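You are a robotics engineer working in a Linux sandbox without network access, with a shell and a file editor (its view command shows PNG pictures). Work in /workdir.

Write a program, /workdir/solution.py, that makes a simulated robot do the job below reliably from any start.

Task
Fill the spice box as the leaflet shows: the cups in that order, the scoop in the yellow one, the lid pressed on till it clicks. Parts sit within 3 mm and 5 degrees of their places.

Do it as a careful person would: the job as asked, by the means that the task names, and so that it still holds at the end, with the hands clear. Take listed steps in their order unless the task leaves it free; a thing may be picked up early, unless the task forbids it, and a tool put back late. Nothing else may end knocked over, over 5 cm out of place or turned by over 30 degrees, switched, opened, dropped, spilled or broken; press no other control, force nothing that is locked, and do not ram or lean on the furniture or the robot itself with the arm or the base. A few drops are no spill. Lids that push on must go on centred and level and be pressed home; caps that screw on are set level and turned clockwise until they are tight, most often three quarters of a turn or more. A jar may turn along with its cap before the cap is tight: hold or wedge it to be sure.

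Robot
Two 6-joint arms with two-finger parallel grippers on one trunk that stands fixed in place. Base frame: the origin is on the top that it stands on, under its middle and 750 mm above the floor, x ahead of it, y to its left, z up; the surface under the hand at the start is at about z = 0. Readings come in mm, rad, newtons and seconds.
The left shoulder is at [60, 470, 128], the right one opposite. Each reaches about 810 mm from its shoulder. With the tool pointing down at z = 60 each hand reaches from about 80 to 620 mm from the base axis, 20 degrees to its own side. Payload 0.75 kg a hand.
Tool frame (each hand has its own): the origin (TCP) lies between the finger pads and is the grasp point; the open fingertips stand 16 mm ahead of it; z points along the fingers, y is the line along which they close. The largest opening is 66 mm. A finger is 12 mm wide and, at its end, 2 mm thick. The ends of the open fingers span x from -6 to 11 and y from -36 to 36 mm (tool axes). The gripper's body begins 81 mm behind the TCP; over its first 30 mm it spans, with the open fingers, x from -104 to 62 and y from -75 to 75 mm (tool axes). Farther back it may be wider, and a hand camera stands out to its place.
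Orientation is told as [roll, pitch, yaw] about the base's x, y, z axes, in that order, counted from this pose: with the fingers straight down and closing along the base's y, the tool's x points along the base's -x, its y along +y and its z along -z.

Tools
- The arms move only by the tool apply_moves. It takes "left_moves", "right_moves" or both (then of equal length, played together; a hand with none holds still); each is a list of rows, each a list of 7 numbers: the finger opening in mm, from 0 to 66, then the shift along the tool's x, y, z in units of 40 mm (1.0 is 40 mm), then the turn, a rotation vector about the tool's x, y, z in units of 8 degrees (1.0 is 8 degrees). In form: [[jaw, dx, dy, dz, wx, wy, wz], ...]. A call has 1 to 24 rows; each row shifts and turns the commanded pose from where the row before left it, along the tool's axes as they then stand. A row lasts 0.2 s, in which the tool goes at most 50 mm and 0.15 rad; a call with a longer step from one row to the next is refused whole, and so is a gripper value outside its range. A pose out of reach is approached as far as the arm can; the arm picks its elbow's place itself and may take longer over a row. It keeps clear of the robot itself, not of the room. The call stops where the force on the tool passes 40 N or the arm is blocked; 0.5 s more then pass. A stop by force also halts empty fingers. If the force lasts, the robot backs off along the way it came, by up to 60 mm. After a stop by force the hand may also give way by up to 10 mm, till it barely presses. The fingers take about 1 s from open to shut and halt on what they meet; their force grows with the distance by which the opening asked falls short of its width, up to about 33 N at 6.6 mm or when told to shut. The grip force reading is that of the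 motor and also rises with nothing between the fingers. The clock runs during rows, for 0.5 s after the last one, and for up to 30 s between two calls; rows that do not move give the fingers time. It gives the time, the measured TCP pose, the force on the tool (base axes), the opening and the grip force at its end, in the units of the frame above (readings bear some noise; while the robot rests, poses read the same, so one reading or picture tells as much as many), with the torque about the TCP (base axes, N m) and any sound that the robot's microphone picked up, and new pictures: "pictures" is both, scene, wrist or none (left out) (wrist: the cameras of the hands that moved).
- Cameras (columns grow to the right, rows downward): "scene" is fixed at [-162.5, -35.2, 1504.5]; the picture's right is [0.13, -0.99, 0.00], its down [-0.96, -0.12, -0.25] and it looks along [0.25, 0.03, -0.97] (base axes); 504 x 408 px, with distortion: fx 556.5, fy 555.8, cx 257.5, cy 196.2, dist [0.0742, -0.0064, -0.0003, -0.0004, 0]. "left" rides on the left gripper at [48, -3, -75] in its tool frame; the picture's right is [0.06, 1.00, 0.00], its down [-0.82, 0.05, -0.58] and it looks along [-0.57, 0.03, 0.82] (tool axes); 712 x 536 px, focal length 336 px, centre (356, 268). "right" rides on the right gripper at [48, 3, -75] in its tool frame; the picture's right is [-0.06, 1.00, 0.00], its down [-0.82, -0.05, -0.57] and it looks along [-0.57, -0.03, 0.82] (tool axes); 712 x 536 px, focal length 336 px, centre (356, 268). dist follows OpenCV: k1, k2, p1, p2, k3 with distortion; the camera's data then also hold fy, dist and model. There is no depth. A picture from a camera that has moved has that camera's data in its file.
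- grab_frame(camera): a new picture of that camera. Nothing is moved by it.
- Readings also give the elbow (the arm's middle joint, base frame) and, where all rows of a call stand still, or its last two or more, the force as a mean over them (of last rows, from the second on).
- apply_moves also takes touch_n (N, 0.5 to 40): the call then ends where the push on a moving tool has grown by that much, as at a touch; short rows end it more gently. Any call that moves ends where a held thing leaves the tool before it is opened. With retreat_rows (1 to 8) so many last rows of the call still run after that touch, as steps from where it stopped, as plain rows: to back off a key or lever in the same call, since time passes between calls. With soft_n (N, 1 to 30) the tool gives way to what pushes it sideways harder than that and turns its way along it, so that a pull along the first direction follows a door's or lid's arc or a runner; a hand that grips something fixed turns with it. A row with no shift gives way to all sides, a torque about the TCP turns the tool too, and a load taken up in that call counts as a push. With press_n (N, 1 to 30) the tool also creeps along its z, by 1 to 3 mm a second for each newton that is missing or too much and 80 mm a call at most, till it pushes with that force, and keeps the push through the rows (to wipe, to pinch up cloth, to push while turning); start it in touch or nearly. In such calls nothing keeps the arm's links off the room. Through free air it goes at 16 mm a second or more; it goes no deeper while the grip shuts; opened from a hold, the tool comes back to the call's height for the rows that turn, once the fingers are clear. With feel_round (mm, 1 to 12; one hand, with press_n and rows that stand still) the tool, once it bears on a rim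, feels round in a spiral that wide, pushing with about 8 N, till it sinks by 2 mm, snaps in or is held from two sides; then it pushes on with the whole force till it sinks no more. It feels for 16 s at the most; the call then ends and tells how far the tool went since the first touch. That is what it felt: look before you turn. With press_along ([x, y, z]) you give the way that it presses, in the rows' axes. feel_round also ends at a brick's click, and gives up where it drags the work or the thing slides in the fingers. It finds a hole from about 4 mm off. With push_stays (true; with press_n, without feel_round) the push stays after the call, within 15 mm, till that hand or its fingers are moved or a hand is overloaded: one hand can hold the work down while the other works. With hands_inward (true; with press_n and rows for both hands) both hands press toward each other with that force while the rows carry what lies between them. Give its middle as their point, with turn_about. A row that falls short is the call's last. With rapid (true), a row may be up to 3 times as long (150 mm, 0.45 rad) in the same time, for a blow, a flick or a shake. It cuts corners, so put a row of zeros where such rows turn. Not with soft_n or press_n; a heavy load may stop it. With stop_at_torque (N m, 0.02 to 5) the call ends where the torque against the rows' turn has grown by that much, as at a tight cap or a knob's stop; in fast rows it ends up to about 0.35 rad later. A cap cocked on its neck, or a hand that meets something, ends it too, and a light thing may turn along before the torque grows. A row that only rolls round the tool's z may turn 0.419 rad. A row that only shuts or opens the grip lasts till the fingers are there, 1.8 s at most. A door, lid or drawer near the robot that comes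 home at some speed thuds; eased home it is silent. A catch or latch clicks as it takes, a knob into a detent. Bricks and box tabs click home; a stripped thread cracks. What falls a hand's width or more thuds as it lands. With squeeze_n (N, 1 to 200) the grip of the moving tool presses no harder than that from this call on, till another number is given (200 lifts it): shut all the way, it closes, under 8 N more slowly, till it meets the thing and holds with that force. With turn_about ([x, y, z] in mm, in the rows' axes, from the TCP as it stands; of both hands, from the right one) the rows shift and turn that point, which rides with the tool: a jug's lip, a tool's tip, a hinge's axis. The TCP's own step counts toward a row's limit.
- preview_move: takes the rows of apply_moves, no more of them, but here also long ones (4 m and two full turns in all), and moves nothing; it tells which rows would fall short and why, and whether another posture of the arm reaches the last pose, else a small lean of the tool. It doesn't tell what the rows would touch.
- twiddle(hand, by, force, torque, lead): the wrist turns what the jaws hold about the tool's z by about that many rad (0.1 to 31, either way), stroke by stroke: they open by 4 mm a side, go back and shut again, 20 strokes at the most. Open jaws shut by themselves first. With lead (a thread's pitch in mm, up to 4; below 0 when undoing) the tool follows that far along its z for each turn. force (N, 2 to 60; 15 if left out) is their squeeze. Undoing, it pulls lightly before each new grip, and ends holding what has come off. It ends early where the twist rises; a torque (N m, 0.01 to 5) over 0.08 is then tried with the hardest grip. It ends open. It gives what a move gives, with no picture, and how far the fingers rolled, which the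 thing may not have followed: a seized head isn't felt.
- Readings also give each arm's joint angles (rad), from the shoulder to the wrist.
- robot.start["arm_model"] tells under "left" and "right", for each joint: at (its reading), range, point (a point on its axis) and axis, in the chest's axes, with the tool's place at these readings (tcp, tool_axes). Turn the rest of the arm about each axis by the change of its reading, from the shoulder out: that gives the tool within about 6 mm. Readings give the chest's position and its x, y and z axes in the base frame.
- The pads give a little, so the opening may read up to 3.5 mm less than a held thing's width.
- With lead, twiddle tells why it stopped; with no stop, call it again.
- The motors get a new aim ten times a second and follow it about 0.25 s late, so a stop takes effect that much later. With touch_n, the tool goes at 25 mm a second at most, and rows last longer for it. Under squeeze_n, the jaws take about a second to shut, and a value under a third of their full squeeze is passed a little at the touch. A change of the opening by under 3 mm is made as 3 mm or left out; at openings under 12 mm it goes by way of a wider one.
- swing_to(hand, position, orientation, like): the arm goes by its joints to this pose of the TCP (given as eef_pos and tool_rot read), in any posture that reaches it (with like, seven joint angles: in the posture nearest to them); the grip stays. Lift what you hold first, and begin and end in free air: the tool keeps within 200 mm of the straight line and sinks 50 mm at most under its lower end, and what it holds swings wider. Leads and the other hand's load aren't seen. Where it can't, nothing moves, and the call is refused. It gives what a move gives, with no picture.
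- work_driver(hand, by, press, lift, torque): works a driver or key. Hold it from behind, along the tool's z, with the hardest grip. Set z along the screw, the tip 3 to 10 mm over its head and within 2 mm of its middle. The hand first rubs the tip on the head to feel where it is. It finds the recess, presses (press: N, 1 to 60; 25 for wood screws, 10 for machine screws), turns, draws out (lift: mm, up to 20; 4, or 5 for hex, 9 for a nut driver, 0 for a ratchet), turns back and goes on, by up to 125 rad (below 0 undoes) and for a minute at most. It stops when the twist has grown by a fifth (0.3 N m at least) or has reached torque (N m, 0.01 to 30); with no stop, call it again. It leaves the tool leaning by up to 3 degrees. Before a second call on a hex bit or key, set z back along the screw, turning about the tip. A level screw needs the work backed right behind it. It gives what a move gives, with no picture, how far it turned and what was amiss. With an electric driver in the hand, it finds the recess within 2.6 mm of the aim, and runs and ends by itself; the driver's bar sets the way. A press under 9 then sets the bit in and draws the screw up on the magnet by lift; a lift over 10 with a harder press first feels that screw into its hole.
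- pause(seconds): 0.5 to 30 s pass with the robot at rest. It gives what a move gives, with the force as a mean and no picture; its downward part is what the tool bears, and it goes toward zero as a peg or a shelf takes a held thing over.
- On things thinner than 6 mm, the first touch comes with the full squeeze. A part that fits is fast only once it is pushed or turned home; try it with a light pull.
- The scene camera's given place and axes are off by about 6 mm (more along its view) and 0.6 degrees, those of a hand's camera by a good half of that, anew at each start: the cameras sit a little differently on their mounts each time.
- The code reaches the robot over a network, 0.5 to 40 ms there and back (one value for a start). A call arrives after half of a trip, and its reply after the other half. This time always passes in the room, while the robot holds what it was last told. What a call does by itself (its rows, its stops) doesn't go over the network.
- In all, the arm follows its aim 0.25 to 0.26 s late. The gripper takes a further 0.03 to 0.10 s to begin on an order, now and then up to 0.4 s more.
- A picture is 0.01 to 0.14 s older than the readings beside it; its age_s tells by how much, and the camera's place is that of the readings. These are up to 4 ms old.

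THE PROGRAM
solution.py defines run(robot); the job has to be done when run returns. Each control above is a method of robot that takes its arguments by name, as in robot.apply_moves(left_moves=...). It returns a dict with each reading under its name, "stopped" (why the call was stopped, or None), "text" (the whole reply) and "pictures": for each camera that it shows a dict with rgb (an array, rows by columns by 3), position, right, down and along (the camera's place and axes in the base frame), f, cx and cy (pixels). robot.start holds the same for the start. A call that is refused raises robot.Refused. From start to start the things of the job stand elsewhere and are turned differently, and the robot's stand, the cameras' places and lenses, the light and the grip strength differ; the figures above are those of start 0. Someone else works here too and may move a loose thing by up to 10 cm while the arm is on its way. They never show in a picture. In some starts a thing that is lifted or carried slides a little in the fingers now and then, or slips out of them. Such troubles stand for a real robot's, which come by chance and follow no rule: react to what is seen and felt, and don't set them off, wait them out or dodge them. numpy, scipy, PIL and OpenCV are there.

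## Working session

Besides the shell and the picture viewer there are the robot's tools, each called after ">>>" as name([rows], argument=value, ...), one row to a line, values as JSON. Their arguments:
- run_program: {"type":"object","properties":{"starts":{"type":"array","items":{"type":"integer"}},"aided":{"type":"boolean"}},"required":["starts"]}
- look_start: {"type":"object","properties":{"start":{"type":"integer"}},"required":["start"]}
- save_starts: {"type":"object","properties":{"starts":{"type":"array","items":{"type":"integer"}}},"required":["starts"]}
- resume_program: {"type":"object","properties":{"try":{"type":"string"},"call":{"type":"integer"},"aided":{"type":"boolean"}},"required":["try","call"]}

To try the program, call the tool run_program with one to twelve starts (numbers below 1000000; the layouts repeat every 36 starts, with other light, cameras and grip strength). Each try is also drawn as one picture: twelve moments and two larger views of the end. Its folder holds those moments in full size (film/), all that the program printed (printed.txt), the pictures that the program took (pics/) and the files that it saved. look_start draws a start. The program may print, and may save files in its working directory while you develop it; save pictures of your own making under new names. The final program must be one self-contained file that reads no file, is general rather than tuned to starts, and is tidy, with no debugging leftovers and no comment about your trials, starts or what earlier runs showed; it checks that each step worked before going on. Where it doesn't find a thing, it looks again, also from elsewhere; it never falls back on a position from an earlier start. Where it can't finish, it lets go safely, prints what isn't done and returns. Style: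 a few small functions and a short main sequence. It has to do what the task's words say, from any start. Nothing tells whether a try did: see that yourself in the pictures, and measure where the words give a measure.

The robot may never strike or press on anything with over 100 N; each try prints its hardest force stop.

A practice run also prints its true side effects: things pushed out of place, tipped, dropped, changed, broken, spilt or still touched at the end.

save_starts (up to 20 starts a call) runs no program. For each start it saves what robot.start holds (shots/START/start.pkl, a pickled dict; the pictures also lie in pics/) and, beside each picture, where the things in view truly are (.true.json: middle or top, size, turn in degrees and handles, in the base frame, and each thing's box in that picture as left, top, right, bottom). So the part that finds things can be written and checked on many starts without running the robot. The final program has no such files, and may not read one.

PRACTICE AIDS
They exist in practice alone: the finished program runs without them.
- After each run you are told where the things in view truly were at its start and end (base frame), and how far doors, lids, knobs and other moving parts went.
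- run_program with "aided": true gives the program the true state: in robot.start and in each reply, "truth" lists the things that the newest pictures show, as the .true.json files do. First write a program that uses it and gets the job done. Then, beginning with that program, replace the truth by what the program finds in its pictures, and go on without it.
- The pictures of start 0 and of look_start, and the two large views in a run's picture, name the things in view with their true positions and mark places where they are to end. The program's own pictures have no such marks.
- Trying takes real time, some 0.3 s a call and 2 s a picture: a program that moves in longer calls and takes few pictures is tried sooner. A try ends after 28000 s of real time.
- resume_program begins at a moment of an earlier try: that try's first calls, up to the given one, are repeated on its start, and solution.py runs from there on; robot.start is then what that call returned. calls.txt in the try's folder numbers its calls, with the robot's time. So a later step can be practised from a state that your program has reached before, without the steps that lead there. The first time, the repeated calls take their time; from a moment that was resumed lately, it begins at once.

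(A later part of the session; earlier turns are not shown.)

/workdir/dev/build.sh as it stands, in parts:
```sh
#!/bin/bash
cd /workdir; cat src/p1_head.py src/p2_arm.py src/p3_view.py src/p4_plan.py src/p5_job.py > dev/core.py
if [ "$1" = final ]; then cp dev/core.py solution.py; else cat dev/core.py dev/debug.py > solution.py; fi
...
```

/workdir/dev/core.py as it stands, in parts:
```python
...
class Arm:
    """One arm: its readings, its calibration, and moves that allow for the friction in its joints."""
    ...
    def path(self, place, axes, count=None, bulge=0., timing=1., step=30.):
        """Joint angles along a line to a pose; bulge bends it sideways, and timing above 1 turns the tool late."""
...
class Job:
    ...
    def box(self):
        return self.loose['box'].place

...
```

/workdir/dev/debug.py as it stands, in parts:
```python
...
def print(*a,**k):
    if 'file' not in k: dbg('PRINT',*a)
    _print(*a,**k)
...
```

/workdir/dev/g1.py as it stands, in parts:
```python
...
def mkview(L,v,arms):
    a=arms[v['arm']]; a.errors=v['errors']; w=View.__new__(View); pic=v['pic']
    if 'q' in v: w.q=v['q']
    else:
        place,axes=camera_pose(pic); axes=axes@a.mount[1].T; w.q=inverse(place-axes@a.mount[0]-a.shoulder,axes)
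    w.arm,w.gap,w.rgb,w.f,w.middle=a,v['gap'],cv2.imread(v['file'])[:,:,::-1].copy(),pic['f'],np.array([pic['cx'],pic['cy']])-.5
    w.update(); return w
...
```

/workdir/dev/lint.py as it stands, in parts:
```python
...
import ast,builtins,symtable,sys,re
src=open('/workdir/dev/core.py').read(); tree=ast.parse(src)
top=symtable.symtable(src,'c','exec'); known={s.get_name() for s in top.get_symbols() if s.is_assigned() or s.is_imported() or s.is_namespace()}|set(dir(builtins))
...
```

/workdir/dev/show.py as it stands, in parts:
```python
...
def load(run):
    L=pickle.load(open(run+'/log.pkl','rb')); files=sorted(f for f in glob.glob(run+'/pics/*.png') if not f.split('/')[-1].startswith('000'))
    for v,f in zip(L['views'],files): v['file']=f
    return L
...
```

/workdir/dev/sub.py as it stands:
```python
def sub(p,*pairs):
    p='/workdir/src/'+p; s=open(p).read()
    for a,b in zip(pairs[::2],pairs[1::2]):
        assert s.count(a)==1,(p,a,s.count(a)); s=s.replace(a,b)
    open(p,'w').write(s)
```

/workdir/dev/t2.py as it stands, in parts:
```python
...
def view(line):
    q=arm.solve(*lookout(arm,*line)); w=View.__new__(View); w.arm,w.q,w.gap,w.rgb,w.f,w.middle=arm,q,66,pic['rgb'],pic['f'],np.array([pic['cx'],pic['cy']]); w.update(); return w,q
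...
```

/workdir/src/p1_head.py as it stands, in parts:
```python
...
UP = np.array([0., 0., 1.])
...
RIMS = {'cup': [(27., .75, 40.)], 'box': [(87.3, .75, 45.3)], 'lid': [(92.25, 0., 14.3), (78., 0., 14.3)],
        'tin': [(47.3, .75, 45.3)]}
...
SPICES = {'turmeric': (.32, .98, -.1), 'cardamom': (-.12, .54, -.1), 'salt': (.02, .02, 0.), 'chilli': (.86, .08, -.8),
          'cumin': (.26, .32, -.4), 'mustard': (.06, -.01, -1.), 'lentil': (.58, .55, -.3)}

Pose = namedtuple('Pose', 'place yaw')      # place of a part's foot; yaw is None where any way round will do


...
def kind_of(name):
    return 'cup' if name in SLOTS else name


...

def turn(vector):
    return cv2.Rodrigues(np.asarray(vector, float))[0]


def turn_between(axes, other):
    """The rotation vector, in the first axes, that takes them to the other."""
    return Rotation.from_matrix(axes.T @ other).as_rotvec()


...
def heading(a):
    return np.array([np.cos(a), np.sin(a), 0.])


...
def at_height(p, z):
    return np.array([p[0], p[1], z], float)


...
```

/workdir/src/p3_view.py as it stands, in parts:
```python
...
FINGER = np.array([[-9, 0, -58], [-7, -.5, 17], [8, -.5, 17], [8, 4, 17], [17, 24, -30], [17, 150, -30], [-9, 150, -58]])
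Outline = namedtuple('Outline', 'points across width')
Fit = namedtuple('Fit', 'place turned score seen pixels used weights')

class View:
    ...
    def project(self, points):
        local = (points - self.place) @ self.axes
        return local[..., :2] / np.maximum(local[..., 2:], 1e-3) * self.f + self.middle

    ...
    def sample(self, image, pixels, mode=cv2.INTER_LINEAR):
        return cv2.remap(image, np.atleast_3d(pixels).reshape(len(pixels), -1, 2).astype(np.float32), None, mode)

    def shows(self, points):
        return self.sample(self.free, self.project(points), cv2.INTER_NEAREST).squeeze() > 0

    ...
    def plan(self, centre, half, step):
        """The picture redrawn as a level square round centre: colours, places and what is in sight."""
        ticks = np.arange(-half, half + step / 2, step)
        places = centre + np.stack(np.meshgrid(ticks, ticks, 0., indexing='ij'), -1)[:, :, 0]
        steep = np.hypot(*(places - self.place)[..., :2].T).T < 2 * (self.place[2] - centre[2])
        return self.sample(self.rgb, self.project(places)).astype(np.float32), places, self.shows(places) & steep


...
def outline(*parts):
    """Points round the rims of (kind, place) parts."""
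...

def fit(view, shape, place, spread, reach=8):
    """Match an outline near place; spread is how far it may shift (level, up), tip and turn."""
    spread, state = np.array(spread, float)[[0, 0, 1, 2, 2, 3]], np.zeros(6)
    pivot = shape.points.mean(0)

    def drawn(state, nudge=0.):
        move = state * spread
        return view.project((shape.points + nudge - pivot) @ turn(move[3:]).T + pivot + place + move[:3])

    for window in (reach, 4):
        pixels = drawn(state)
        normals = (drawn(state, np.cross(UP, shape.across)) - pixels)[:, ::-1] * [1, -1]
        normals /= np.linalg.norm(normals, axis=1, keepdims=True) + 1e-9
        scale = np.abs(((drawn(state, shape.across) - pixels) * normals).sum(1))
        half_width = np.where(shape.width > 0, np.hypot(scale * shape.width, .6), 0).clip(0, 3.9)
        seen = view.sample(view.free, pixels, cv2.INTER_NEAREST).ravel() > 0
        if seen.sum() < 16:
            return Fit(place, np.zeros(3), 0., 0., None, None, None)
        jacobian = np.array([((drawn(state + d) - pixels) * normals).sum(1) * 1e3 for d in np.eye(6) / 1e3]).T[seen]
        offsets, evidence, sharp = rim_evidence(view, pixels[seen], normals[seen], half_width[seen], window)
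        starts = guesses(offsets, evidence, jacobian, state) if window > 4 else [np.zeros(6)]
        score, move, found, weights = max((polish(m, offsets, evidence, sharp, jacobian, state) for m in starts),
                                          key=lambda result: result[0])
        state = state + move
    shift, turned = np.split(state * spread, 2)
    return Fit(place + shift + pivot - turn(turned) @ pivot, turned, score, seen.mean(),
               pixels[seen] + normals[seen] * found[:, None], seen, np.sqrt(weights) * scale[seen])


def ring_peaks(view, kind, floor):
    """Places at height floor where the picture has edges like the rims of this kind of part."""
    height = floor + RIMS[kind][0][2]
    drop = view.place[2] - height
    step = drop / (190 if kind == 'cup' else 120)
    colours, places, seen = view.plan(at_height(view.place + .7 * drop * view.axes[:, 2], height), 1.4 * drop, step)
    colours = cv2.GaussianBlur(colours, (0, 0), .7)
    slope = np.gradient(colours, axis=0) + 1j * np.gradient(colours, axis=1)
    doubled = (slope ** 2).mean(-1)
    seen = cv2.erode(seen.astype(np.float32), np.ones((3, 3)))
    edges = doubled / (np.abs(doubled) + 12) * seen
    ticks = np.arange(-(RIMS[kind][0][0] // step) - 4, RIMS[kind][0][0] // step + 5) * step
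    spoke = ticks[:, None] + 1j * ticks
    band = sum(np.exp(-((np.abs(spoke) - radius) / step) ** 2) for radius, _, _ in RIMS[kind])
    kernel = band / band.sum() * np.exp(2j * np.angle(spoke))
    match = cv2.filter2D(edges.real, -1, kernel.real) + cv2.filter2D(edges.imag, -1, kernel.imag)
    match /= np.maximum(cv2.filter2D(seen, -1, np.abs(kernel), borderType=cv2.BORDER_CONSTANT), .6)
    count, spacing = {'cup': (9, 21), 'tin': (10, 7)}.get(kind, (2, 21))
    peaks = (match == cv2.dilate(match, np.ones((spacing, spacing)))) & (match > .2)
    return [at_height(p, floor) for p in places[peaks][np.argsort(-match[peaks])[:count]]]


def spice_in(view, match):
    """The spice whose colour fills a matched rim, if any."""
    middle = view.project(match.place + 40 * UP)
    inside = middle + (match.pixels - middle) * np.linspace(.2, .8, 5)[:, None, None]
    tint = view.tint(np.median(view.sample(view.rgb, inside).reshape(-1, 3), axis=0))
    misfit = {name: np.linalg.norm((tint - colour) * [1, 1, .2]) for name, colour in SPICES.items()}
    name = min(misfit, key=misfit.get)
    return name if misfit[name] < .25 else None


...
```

```bash
cd /workdir; cp -r src dev/src_v6; cat dev/sub.py dev/lint.py; python3 - <<'E'
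import sys; sys.path.insert(0,'/workdir/dev')
from sub import sub
sub('p1_head.py',
"""Pose = namedtuple('Pose', 'place yaw')      # place of a part's foot; yaw is None where any way round will do
""",
"""# The place of a part's foot. The yaw is None where any way round will do.
# The tilt, a rotation vector, is None for a part that stands as it should on the table or in the box.
Pose = namedtuple('Pose', 'place yaw tilt', defaults=(None, None))
""",
"""def turn(vector):
    return cv2.Rodrigues(np.asarray(vector, float))[0]
""",
"""def turn(vector):
    return np.eye(3) if vector is None else cv2.Rodrigues(np.asarray(vector, float))[0]
""")
sub('p3_view.py',
"""def fit(view, shape, place, spread, reach=8):
    \"\"\"Match an outline near place; spread is how far it may shift (level, up), tip and turn.\"\"\"
    spread, state = np.array(spread, float)[[0, 0, 1, 2, 2, 3]], np.zeros(6)
    pivot = shape.points.mean(0)

    def drawn(state, nudge=0.):
        move = state * spread
        return view.project((shape.points + nudge - pivot) @ turn(move[3:]).T + pivot + place + move[:3])
""",
"""def fit(view, shape, place, spread, reach=8, tilt=None):
    \"\"\"Match an outline near a place and a tilt; spread is how far it may shift (level, up), tip and turn.\"\"\"
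    spread, state = np.array(spread, float)[[0, 0, 1, 2, 2, 3]], np.zeros(6)
    pivot, axes = shape.points.mean(0), turn(tilt)

    def drawn(state, nudge=0.):
        move = state * spread
        return view.project(((shape.points + nudge - pivot) @ turn(move[3:]).T + pivot + move[:3]) @ axes.T + place)
""",
"""    return Fit(place + shift + pivot - turn(turned) @ pivot, turned, score, seen.mean(),
               pixels[seen] + normals[seen] * found[:, None], seen, np.sqrt(weights) * scale[seen])
""",
"""    return Fit(place + axes @ (shift + pivot - turn(turned) @ pivot), turn_between(np.eye(3), axes @ turn(turned)), score,
               seen.mean(), pixels[seen] + normals[seen] * found[:, None], seen, np.sqrt(weights) * scale[seen])


def edges_in(colours, blur):
    \"\"\"A picture's edges as complex numbers: their strength, up to 1, at twice the angle of their normal.\"\"\"
    colours = cv2.GaussianBlur(colours.astype(np.float32), (0, 0), blur)
    doubled = ((np.gradient(colours, axis=0) + 1j * np.gradient(colours, axis=1)) ** 2).mean(-1)
    return doubled / (np.abs(doubled) + 12)
""",
"""    colours = cv2.GaussianBlur(colours, (0, 0), .7)
    slope = np.gradient(colours, axis=0) + 1j * np.gradient(colours, axis=1)
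    doubled = (slope ** 2).mean(-1)
    seen = cv2.erode(seen.astype(np.float32), np.ones((3, 3)))
    edges = doubled / (np.abs(doubled) + 12) * seen
""",
"""    seen = cv2.erode(seen.astype(np.float32), np.ones((3, 3)))
    edges = edges_in(colours, .7) * seen
""",
"""def spice_in(view, match):
    \"\"\"The spice whose colour fills a matched rim, if any.\"\"\"
    middle = view.project(match.place + 40 * UP)
    inside = middle + (match.pixels - middle) * np.linspace(.2, .8, 5)[:, None, None]
    tint = view.tint(np.median(view.sample(view.rgb, inside).reshape(-1, 3), axis=0))
    misfit = {name: np.linalg.norm((tint - colour) * [1, 1, .2]) for name, colour in SPICES.items()}
    name = min(misfit, key=misfit.get)
    return name if misfit[name] < .25 else None
""",
"""def unlike(view, colours, spice):
    return np.linalg.norm((view.tint(colours) - SPICES[spice]) * [1, 1, .2], axis=-1)


def spice_in(view, match):
    \"\"\"The spice whose colour fills a matched rim, if any.\"\"\"
    middle = view.project(match.place + 40 * turn(match.turned)[:, 2])
    inside = middle + (match.pixels - middle) * np.linspace(.2, .8, 5)[:, None, None]
    colour = np.median(view.sample(view.rgb, inside).reshape(-1, 3), axis=0)
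    name = min(SPICES, key=lambda spice: unlike(view, colour, spice))
    return name if unlike(view, colour, name) < .25 else None


def askew_poses(view, name):
    \"\"\"The poses, at any tilt and height, in which a cup's or the lid's rim lies best on the picture's edges.\"\"\"
    radius, _, height = RIMS[kind_of(name)][0]
    ring = radius * np.array([heading(a) for a in np.linspace(0, 2 * np.pi, 20, endpoint=False)])
    edges = edges_in(view.rgb, .7) * view.free
    edges = cv2.GaussianBlur(np.dstack([edges.real, edges.imag]), (0, 0), radius / 20)
    found = []
    for z in (30, 55, 80):
        drop = view.place[2] - z
        colours, places, seen = view.plan(at_height(view.place + .3 * drop * view.axes[:, 2], z), drop, radius / 9)
        middles = places[seen & (unlike(view, colours, name) < .3 if name in SPICES else True)]
        sights = (view.place - middles) / np.linalg.norm(view.place - middles, axis=1, keepdims=True)
        for tilt in (tilt for tilt in TILTS if name in SPICES or np.linalg.norm(tilt) < .6):
            axes = turn(tilt)
            facing = middles[sights @ axes[:, 2] > .45]
            if len(facing):
                pixels = view.project(facing[:, None] + ring @ axes.T)
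                normals = (np.roll(pixels, 1, 1) - np.roll(pixels, -1, 1)) @ [1j, -1] * 1j
                match = (view.sample(edges, pixels) @ [1, -1j] * normals ** 2 / np.abs(normals) ** 2).real.mean(1)
                found.append((match.max(), Pose(facing[match.argmax()] - height * axes[:, 2], None, tilt)))
    return [pose for _, pose in sorted(found, key=lambda item: -item[0])[:16]]
""",
"""Outline = namedtuple('Outline', 'points across width')
""",
"""TILTS = [np.radians(angle) * heading(bearing) for angle in range(0, 91, 15)
         for bearing in np.linspace(0, 2 * np.pi, int(23 * np.sin(np.radians(angle))) + 1, endpoint=False)]
Outline = namedtuple('Outline', 'points across width')
""")
E
dev/build.sh
cat > dev/k1.py <<'E'
import sys,time; sys.path.insert(0,'/workdir/dev')
from g1 import *
run,name,first=sys.argv[1],sys.argv[2],int(sys.argv[3])
L=load('/workdir/runs/'+run); arms={n:Arm(types.SimpleNamespace(start=L['start']),n) for n in('left','right')}
done=[]
for v in L['views']:
    if v['n']<first: continue
    w=mkview(L,v,arms); t=v['truth'][name]; c=np.array(t['centre'])
    if any(np.linalg.norm(w.place-p)<10 for p in done) or not w.shows(np.array([c+15*UP,c+15*UP]))[0]: continue
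    done.append(w.place); t0=time.time(); P=askew_poses(w,name); t1=time.time(); out=[]
    for k,p in enumerate(P):
        m=fit(w,outline((kind_of(name),np.zeros(3))),p.place,(5,9,.12,0),7,p.tilt)
        if m.score>.4 and m.seen>.5:
            ax=turn(m.turned)[:,2]; out.append((m.score,'%d: %.2f/%.2f %s err %s tilt %.0f to %.0f'%(k,m.score,m.seen,spice_in(w,m),m.place+20*ax-c,np.degrees(np.arccos(ax[2])),np.degrees(np.arctan2(ax[1],ax[0])))))
    print(v['n'],v['arm'],'eye',(w.place-c).round(),'%.1fs'%(t1-t0),'true tilt',t['tilt'])
    for s,o in sorted(out,reverse=True)[:6]: print('     ',o)
E
python3 dev/k1.py 027_start115 mustard 282 | head -70
```

```text
def sub(p,*pairs):
    p='/workdir/src/'+p; s=open(p).read()
    for a,b in zip(pairs[::2],pairs[1::2]):
        assert s.count(a)==1,(p,a,s.count(a)); s=s.replace(a,b)
    open(p,'w').write(s)
"""tiny static check: undefined globals, unknown attributes, wrong keywords/arity, unused names"""
import ast,builtins,symtable,sys,re
src=open('/workdir/dev/core.py').read(); tree=ast.parse(src)
top=symtable.symtable(src,'c','exec'); known={s.get_name() for s in top.get_symbols() if s.is_assigned() or s.is_imported() or s.is_namespace()}|set(dir(builtins))
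def walk(t):
    for s in t.get_symbols():
        if s.is_global() and s.get_name() not in known: print('undefined',s.get_name(),'in',t.get_name())
    for c in t.get_children(): walk(c)
walk(top)
defs={}
for n in ast.walk(tree):
    if isinstance(n,ast.FunctionDef): defs.setdefault(n.name,[]).append(n)
for n in ast.walk(tree):
    if isinstance(n,ast.Call):
        meth=isinstance(n.func,ast.Attribute); name=n.func.attr if meth else getattr(n.func,'id',None)
        if meth and isinstance(n.func.value,ast.Name) and n.func.value.id in('np','cv2'): continue
        if name in defs and len(defs[name])==1:
            d=defs[name][0]; a=[x.arg for x in d.args.args if x.arg!='self']
            if meth!=(bool(d.args.args) and d.args.args[0].arg=='self'): continue
            star=any(isinstance(x,ast.Starred) for x in n.args)
            for k in n.keywords:
                if k.arg and k.arg not in a and not d.args.kwarg: print('bad keyword',name,k.arg,n.lineno)
            if not star and not d.args.vararg and (len(n.args)>len(a) or len(n.args)+len(n.keywords)<len(a)-len(d.args.defaults)): print('arity',name,n.lineno)
    if isinstance(n,ast.Attribute) and isinstance(n.value,ast.Name) and n.value.id in('self','arm','view','job') and isinstance(n.ctx,ast.Load):
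        if n.attr not in defs and not any(isinstance(m,ast.Attribute) and m.attr==n.attr and isinstance(m.ctx,ast.Store) for m in ast.walk(tree)): print('attr?',n.attr,n.lineno)
for name in known-set(dir(builtins))|set(defs):
    if len(re.findall(r'\b'+name+r'\b',src))<2 and name not in('run','__init__'): print('never used',name)
for i,l in enumerate(src.split('\n')):
    if len(l)>130: print('long',i+1,len(l))
1193 dev/core.py
never used askew_poses
287 left eye [-153.   92.  297.] 6.1s true tilt 37
291 left eye [109. 178. 274.] 4.2s true tilt 37
299 right eye [-155. -146.  299.] 7.8s true tilt 37
308 right eye [ -32. -109.  274.] 3.1s true tilt 37
325 right eye [ -15. -207.  298.] 7.6s true tilt 37
329 left eye [-90. 197. 297.] 6.4s true tilt 37
333 left eye [ 22. 315. 297.] 5.2s true tilt 37
345 right eye [ -95. -247.  298.] 6.2s true tilt 37
349 right eye [  27. -364.  298.] 6.4s true tilt 37
354 left eye [198. 380. 274.] 4.5s true tilt 37
369 right eye [ 204. -428.  274.] 4.3s true tilt 37
```

```bash
cd /workdir; python3 - <<'E'
import sys; sys.path.insert(0,'/workdir/dev')
from sub import sub
sub('p3_view.py',"@ [1j, -1] * 1j","@ [1, -1j]")
E
dev/build.sh; (python3 dev/k1.py 027_start115 mustard 282 > /tmp/a.txt &  python3 dev/k1.py 027_start113 salt 210 > /tmp/b.txt; wait); cat /tmp/a.txt /tmp/b.txt
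```

```text
1193 dev/core.py
never used askew_poses
287 left eye [-153.   92.  297.] 6.8s true tilt 37
      9: 0.77/1.00 mustard err [ 1.2 -1.  -5.1] tilt 37 to -59
      1: 0.63/1.00 mustard err [  4.4  -2.9 -10.6] tilt 36 to -60
      0: 0.60/1.00 salt err [  58.9 -100.5  -24.9] tilt 5 to 132
      7: 0.59/1.00 salt err [  58.3 -100.   -24.2] tilt 5 to 132
      3: 0.58/1.00 salt err [  58.2 -100.4  -24.4] tilt 5 to 124
      6: 0.57/1.00 salt err [ 58.4 -99.8 -24.2] tilt 4 to 137
291 left eye [109. 178. 274.] 5.6s true tilt 37
      1: 0.79/1.00 mustard err [-2.  -0.1 -1.7] tilt 37 to -60
      2: 0.60/1.00 mustard err [  2.5 -32.2  11.8] tilt 98 to 92
      0: 0.58/1.00 mustard err [-4.2 -3.9 -6.7] tilt 37 to -59
299 right eye [-155. -146.  299.] 7.0s true tilt 37
      7: 0.77/1.00 mustard err [-1.6  1.4 -0.9] tilt 38 to -60
      1: 0.77/1.00 mustard err [-1.5  1.5 -1.1] tilt 38 to -60
      14: 0.76/1.00 mustard err [22.1 -8.5  8.6] tilt 72 to -179
      8: 0.74/1.00 mustard err [-2.4  0.7  0.3] tilt 38 to -58
      2: 0.73/1.00 mustard err [21.1 -8.5  8.6] tilt 71 to -179
      9: 0.65/1.00 mustard err [-0.6  2.2 -2.5] tilt 37 to -60
308 right eye [ -32. -109.  274.] 3.1s true tilt 37
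      11: 0.74/0.52 mustard err [-1.1  1.4 -1.7] tilt 36 to -60
      6: 0.74/0.54 mustard err [-1.4  1.5 -1.7] tilt 37 to -59
      4: 0.74/0.54 mustard err [13.3 -5.1 -2.9] tilt 32 to -165
      2: 0.74/0.54 mustard err [13.3 -5.4 -2.4] tilt 32 to -166
      13: 0.73/0.54 mustard err [-0.8  2.  -3. ] tilt 36 to -61
      0: 0.72/0.58 mustard err [13.4 -5.2 -2.6] tilt 33 to -167
325 right eye [ -15. -207.  298.] 7.6s true tilt 37
      6: 0.50/1.00 None err [285.5 -12.8 -15.6] tilt 6 to 79
      7: 0.47/1.00 salt err [ 246.9 -150.7   17.1] tilt 26 to -90
      14: 0.47/1.00 mustard err [ 227.6 -143.8   10.9] tilt 93 to 169
      0: 0.47/1.00 salt err [ 262.9 -164.1   34.5] tilt 86 to 164
      3: 0.46/1.00 salt err [ 240.9 -149.3   17.3] tilt 31 to -66
      10: 0.46/1.00 cumin err [ 231.6 -154.2    7.9] tilt 90 to -156
329 left eye [-90. 197. 297.] 6.4s true tilt 37
      1: 0.46/0.90 salt err [-31.7 -37.6  10.5] tilt 78 to 163
      0: 0.43/0.88 salt err [-29.  -58.7 -13. ] tilt 75 to 163
      13: 0.42/0.79 salt err [203.5 160.7   3.1] tilt 74 to 115
333 left eye [ 22. 315. 297.] 4.9s true tilt 37
345 right eye [ -95. -247.  298.] 7.0s true tilt 37
      1: 0.74/0.58 mustard err [18.5  3.   3.8] tilt 66 to -144
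      0: 0.73/0.58 mustard err [-0.5  2.6 -4.8] tilt 35 to -58
      12: 0.73/0.58 mustard err [-1.4  0.9 -2.4] tilt 35 to -57
      3: 0.71/0.60 mustard err [18.4  3.   3.8] tilt 66 to -144
      9: 0.71/0.56 mustard err [-0.5  2.6 -4.7] tilt 35 to -57
      10: 0.66/0.58 mustard err [ 25.7  23.  -23. ] tilt 63 to -138
349 right eye [  27. -364.  298.] 8.8s true tilt 37
      14: 0.66/0.62 salt err [ 57.5 -69.8 -19.7] tilt 79 to -100
      6: 0.65/0.60 salt err [ 53.9 -86.4 -34.4] tilt 5 to -66
      3: 0.64/0.60 salt err [ 57.3 -69.6 -19.7] tilt 79 to -98
      9: 0.62/0.62 salt err [ 57.6 -70.2 -19.3] tilt 81 to -100
      10: 0.60/0.60 salt err [ 54.2 -85.2 -35.6] tilt 5 to -73
      7: 0.59/0.54 salt err [ 238.  -150.9    2.9] tilt 70 to -85
354 left eye [198. 380. 274.] 5.7s true tilt 37
      14: 0.42/1.00 cumin err [ 77.8 151.   -3.9] tilt 46 to 114
      1: 0.41/1.00 salt err [ 56.2 155.8  -1.1] tilt 63 to 20
      5: 0.41/1.00 cumin err [ 56.9 157.   -2.5] tilt 51 to 28
369 right eye [ 204. -428.  274.] 5.2s true tilt 37
      4: 0.62/1.00 salt err [  64.4 -115.    -8. ] tilt 2 to -156
      9: 0.51/1.00 salt err [  76.8 -145.4   15.4] tilt 6 to 167
      0: 0.51/1.00 salt err [ 56.6 -99.  -21. ] tilt 3 to -89
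      1: 0.50/1.00 salt err [ 56.3 -98.5 -21.4] tilt 3 to -94
214 right eye [ 106. -129.  259.] 5.8s true tilt 10
      3: 0.91/1.00 salt err [-0.4 -0.6  1.1] tilt 11 to -4
      0: 0.91/1.00 salt err [-5.1 12.7 10.1] tilt 62 to -60
      2: 0.91/1.00 salt err [-0.4 -0.6  1.1] tilt 11 to -4
      4: 0.91/1.00 salt err [-0.3 -0.8  1.3] tilt 11 to -3
      1: 0.91/1.00 salt err [-5.  12.6 10.4] tilt 62 to -60
      9: 0.90/1.00 salt err [-5.1 12.7 10.2] tilt 62 to -60
221 right eye [-152.  -41.  279.] 8.2s true tilt 10
      0: 0.66/1.00 salt err [18.6  2.6 13.8] tilt 72 to -169
      4: 0.66/1.00 salt err [-1.4 -0.5  1. ] tilt 10 to -5
      5: 0.66/1.00 salt err [-1.4 -0.4  1. ] tilt 10 to -5
      15: 0.58/1.00 salt err [19.9  2.9 11.4] tilt 72 to -169
      1: 0.57/1.00 salt err [-0.3 -0.2 -0.5] tilt 10 to -6
      2: 0.57/1.00 salt err [-0.4 -0.2 -0.4] tilt 10 to -6
224 right eye [ 12.  -1. 128.] 1.8s true tilt 10
      5: 0.75/0.96 salt err [0.4 0.7 1.3] tilt 3 to -112
      0: 0.74/0.96 salt err [0.1 0.3 1.3] tilt 1 to -80
      1: 0.74/0.96 salt err [-0.4  1.1  1.1] tilt 4 to -62
      3: 0.74/0.96 salt err [-0.3 -0.6  1.1] tilt 4 to 59
      10: 0.70/0.94 salt err [-3.   0.   1.9] tilt 13 to 2
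      6: 0.70/0.94 salt err [-2.9  0.4  1.8] tilt 13 to -5
256 left eye [-154.  189.  287.] 6.8s true tilt 10
      0: 0.78/1.00 mustard err [-122.1  146.6  -52. ] tilt 9 to 51
      1: 0.78/1.00 mustard err [-121.5  145.8  -52.8] tilt 10 to 66
      4: 0.78/1.00 mustard err [-115.2  146.6  -51.7] tilt 18 to 157
      2: 0.77/1.00 mustard err [-121.7  146.6  -52.6] tilt 8 to 55
      9: 0.77/1.00 mustard err [-114.7  146.1  -50.6] tilt 21 to 153
      8: 0.77/1.00 mustard err [-114.9  147.   -51.4] tilt 19 to 162
265 right eye [ -89. -148.  283.] 7.1s true tilt 10
      7: 0.72/0.73 salt err [-1.   0.3 -0.5] tilt 10 to -7
      11: 0.67/0.73 salt err [ 1.6  5.5 -8.2] tilt 9 to -21
      1: 0.65/0.75 salt err [14.9 16.2  4.9] tilt 69 to -131
      14: 0.65/0.75 salt err [ 1.   4.4 -6.6] tilt 9 to -18
      10: 0.62/0.75 salt err [  2.8   9.7 -14.4] tilt 10 to -26
      9: 0.56/0.77 salt err [ 22.1  29.5 -23.1] tilt 77 to -132
268 right eye [-207. -115.  280.] 7.5s true tilt 10
      6: 0.74/0.77 salt err [ 1.7  0.5 -2.9] tilt 10 to -2
      10: 0.74/0.77 salt err [ 1.7  0.5 -2.7] tilt 10 to -2
      13: 0.73/0.75 salt err [22.8  8.2 15.7] tilt 93 to -156
      1: 0.70/0.81 salt err [  9.2   3.8 -11.1] tilt 8 to -6
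      7: 0.69/0.79 salt err [  9.8   4.  -11.9] tilt 8 to -7
      8: 0.69/0.79 salt err [29.1 11.1  7.6] tilt 92 to -156
272 right eye [  21. -266.  281.] 7.6s true tilt 10
      0: 0.78/1.00 salt err [ 4.6 18.4 18.5] tilt 89 to -96
      4: 0.77/1.00 salt err [-0.8  0.4  0.1] tilt 10 to -5
      7: 0.77/1.00 salt err [-0.8  0.2  0.3] tilt 10 to -4
      3: 0.77/1.00 salt err [-0.8 -0.2  0.5] tilt 11 to -3
      5: 0.77/1.00 salt err [ 4.6 18.2 18.7] tilt 90 to -96
      2: 0.65/1.00 salt err [ 4.4 20.  16.8] tilt 89 to -96
275 right eye [-23.  -5. 117.] 1.2s true tilt 10
      1: 0.62/0.79 salt err [7.5 0.2 3.2] tilt 36 to -172
      0: 0.57/0.81 salt err [-3.3 -0.8  1.7] tilt 12 to -2
      8: 0.50/0.77 salt err [ 5.9 -0.8  3.1] tilt 32 to -177
      3: 0.45/0.83 salt err [-2.6  0.8 -1.1] tilt 11 to -19
      10: 0.44/0.79 salt err [-1.   1.1 -2. ] tilt 6 to -85
      13: 0.41/0.77 salt err [ 4.6 -1.7  1.3] tilt 29 to 171
298 left eye [-32. 159. 262.] 5.5s true tilt 10
      3: 0.78/1.00 mustard err [-124.3  148.7  -52.7] tilt 2 to 45
      1: 0.78/1.00 mustard err [-133.6  148.5  -49.6] tilt 33 to 4
      0: 0.77/1.00 mustard err [-125.6  150.1  -55.8] tilt 4 to -59
      5: 0.77/1.00 mustard err [-127.2  148.1  -57.8] tilt 6 to 26
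      7: 0.76/1.00 mustard err [-133.9  149.   -49.7] tilt 34 to 1
      8: 0.76/1.00 mustard err [-124.7  148.6  -53.5] tilt 2 to 42
318 left eye [-12. 250. 287.] 8.6s true tilt 10
      3: 0.76/0.85 mustard err [-125.5  145.4  -53.7] tilt 3 to 50
      10: 0.76/0.83 mustard err [-123.7  148.7  -47.4] tilt 2 to -43
      0: 0.76/0.81 mustard err [-133.   138.1  -41.7] tilt 49 to 46
      2: 0.76/0.81 mustard err [-132.9  138.   -41.5] tilt 49 to 47
      11: 0.75/0.81 mustard err [-124.5  148.2  -48.2] tilt 3 to -18
      6: 0.75/0.81 mustard err [-124.9  148.2  -48. ] tilt 4 to -12
339 right eye [ 197. -326.  258.] 6.2s true tilt 10
      1: 0.57/1.00 salt err [245.  -43.7  12.5] tilt 68 to -170
      2: 0.56/0.81 salt err [220.4 -33.1  17.7] tilt 89 to -47
      7: 0.55/1.00 salt err [248.4   5.6 -33. ] tilt 66 to -165
      6: 0.55/1.00 salt err [214.3 -11.4  -7.5] tilt 77 to -34
      3: 0.55/1.00 salt err [246.6 -20.7  -8.1] tilt 67 to -168
      4: 0.55/0.92 salt err [222.  -15.6   0.6] tilt 85 to -48
343 right eye [-58.  67. 117.] 1.3s true tilt 10
      2: 0.70/0.90 salt err [ 12.2 -10.5  16.6] tilt 90 to 139
      1: 0.45/1.00 salt err [ 16.5 -16.5   2.7] tilt 98 to 140
363 right eye [ 36.   6. 129.] 1.6s true tilt 10
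      5: 0.80/0.85 salt err [-5.7 -0.4  2.9] tilt 27 to 9
      7: 0.79/0.85 salt err [-5.5 -0.4  2.6] tilt 26 to 10
      8: 0.75/0.88 salt err [-4.6 -0.3  1.1] tilt 20 to 10
      9: 0.74/0.88 salt err [-2.   0.1  1.3] tilt 9 to 13
      1: 0.74/0.88 salt err [-1.8  0.5  1.5] tilt 9 to 2
      4: 0.74/0.88 salt err [-1.6  0.5  1.6] tilt 8 to 4
```

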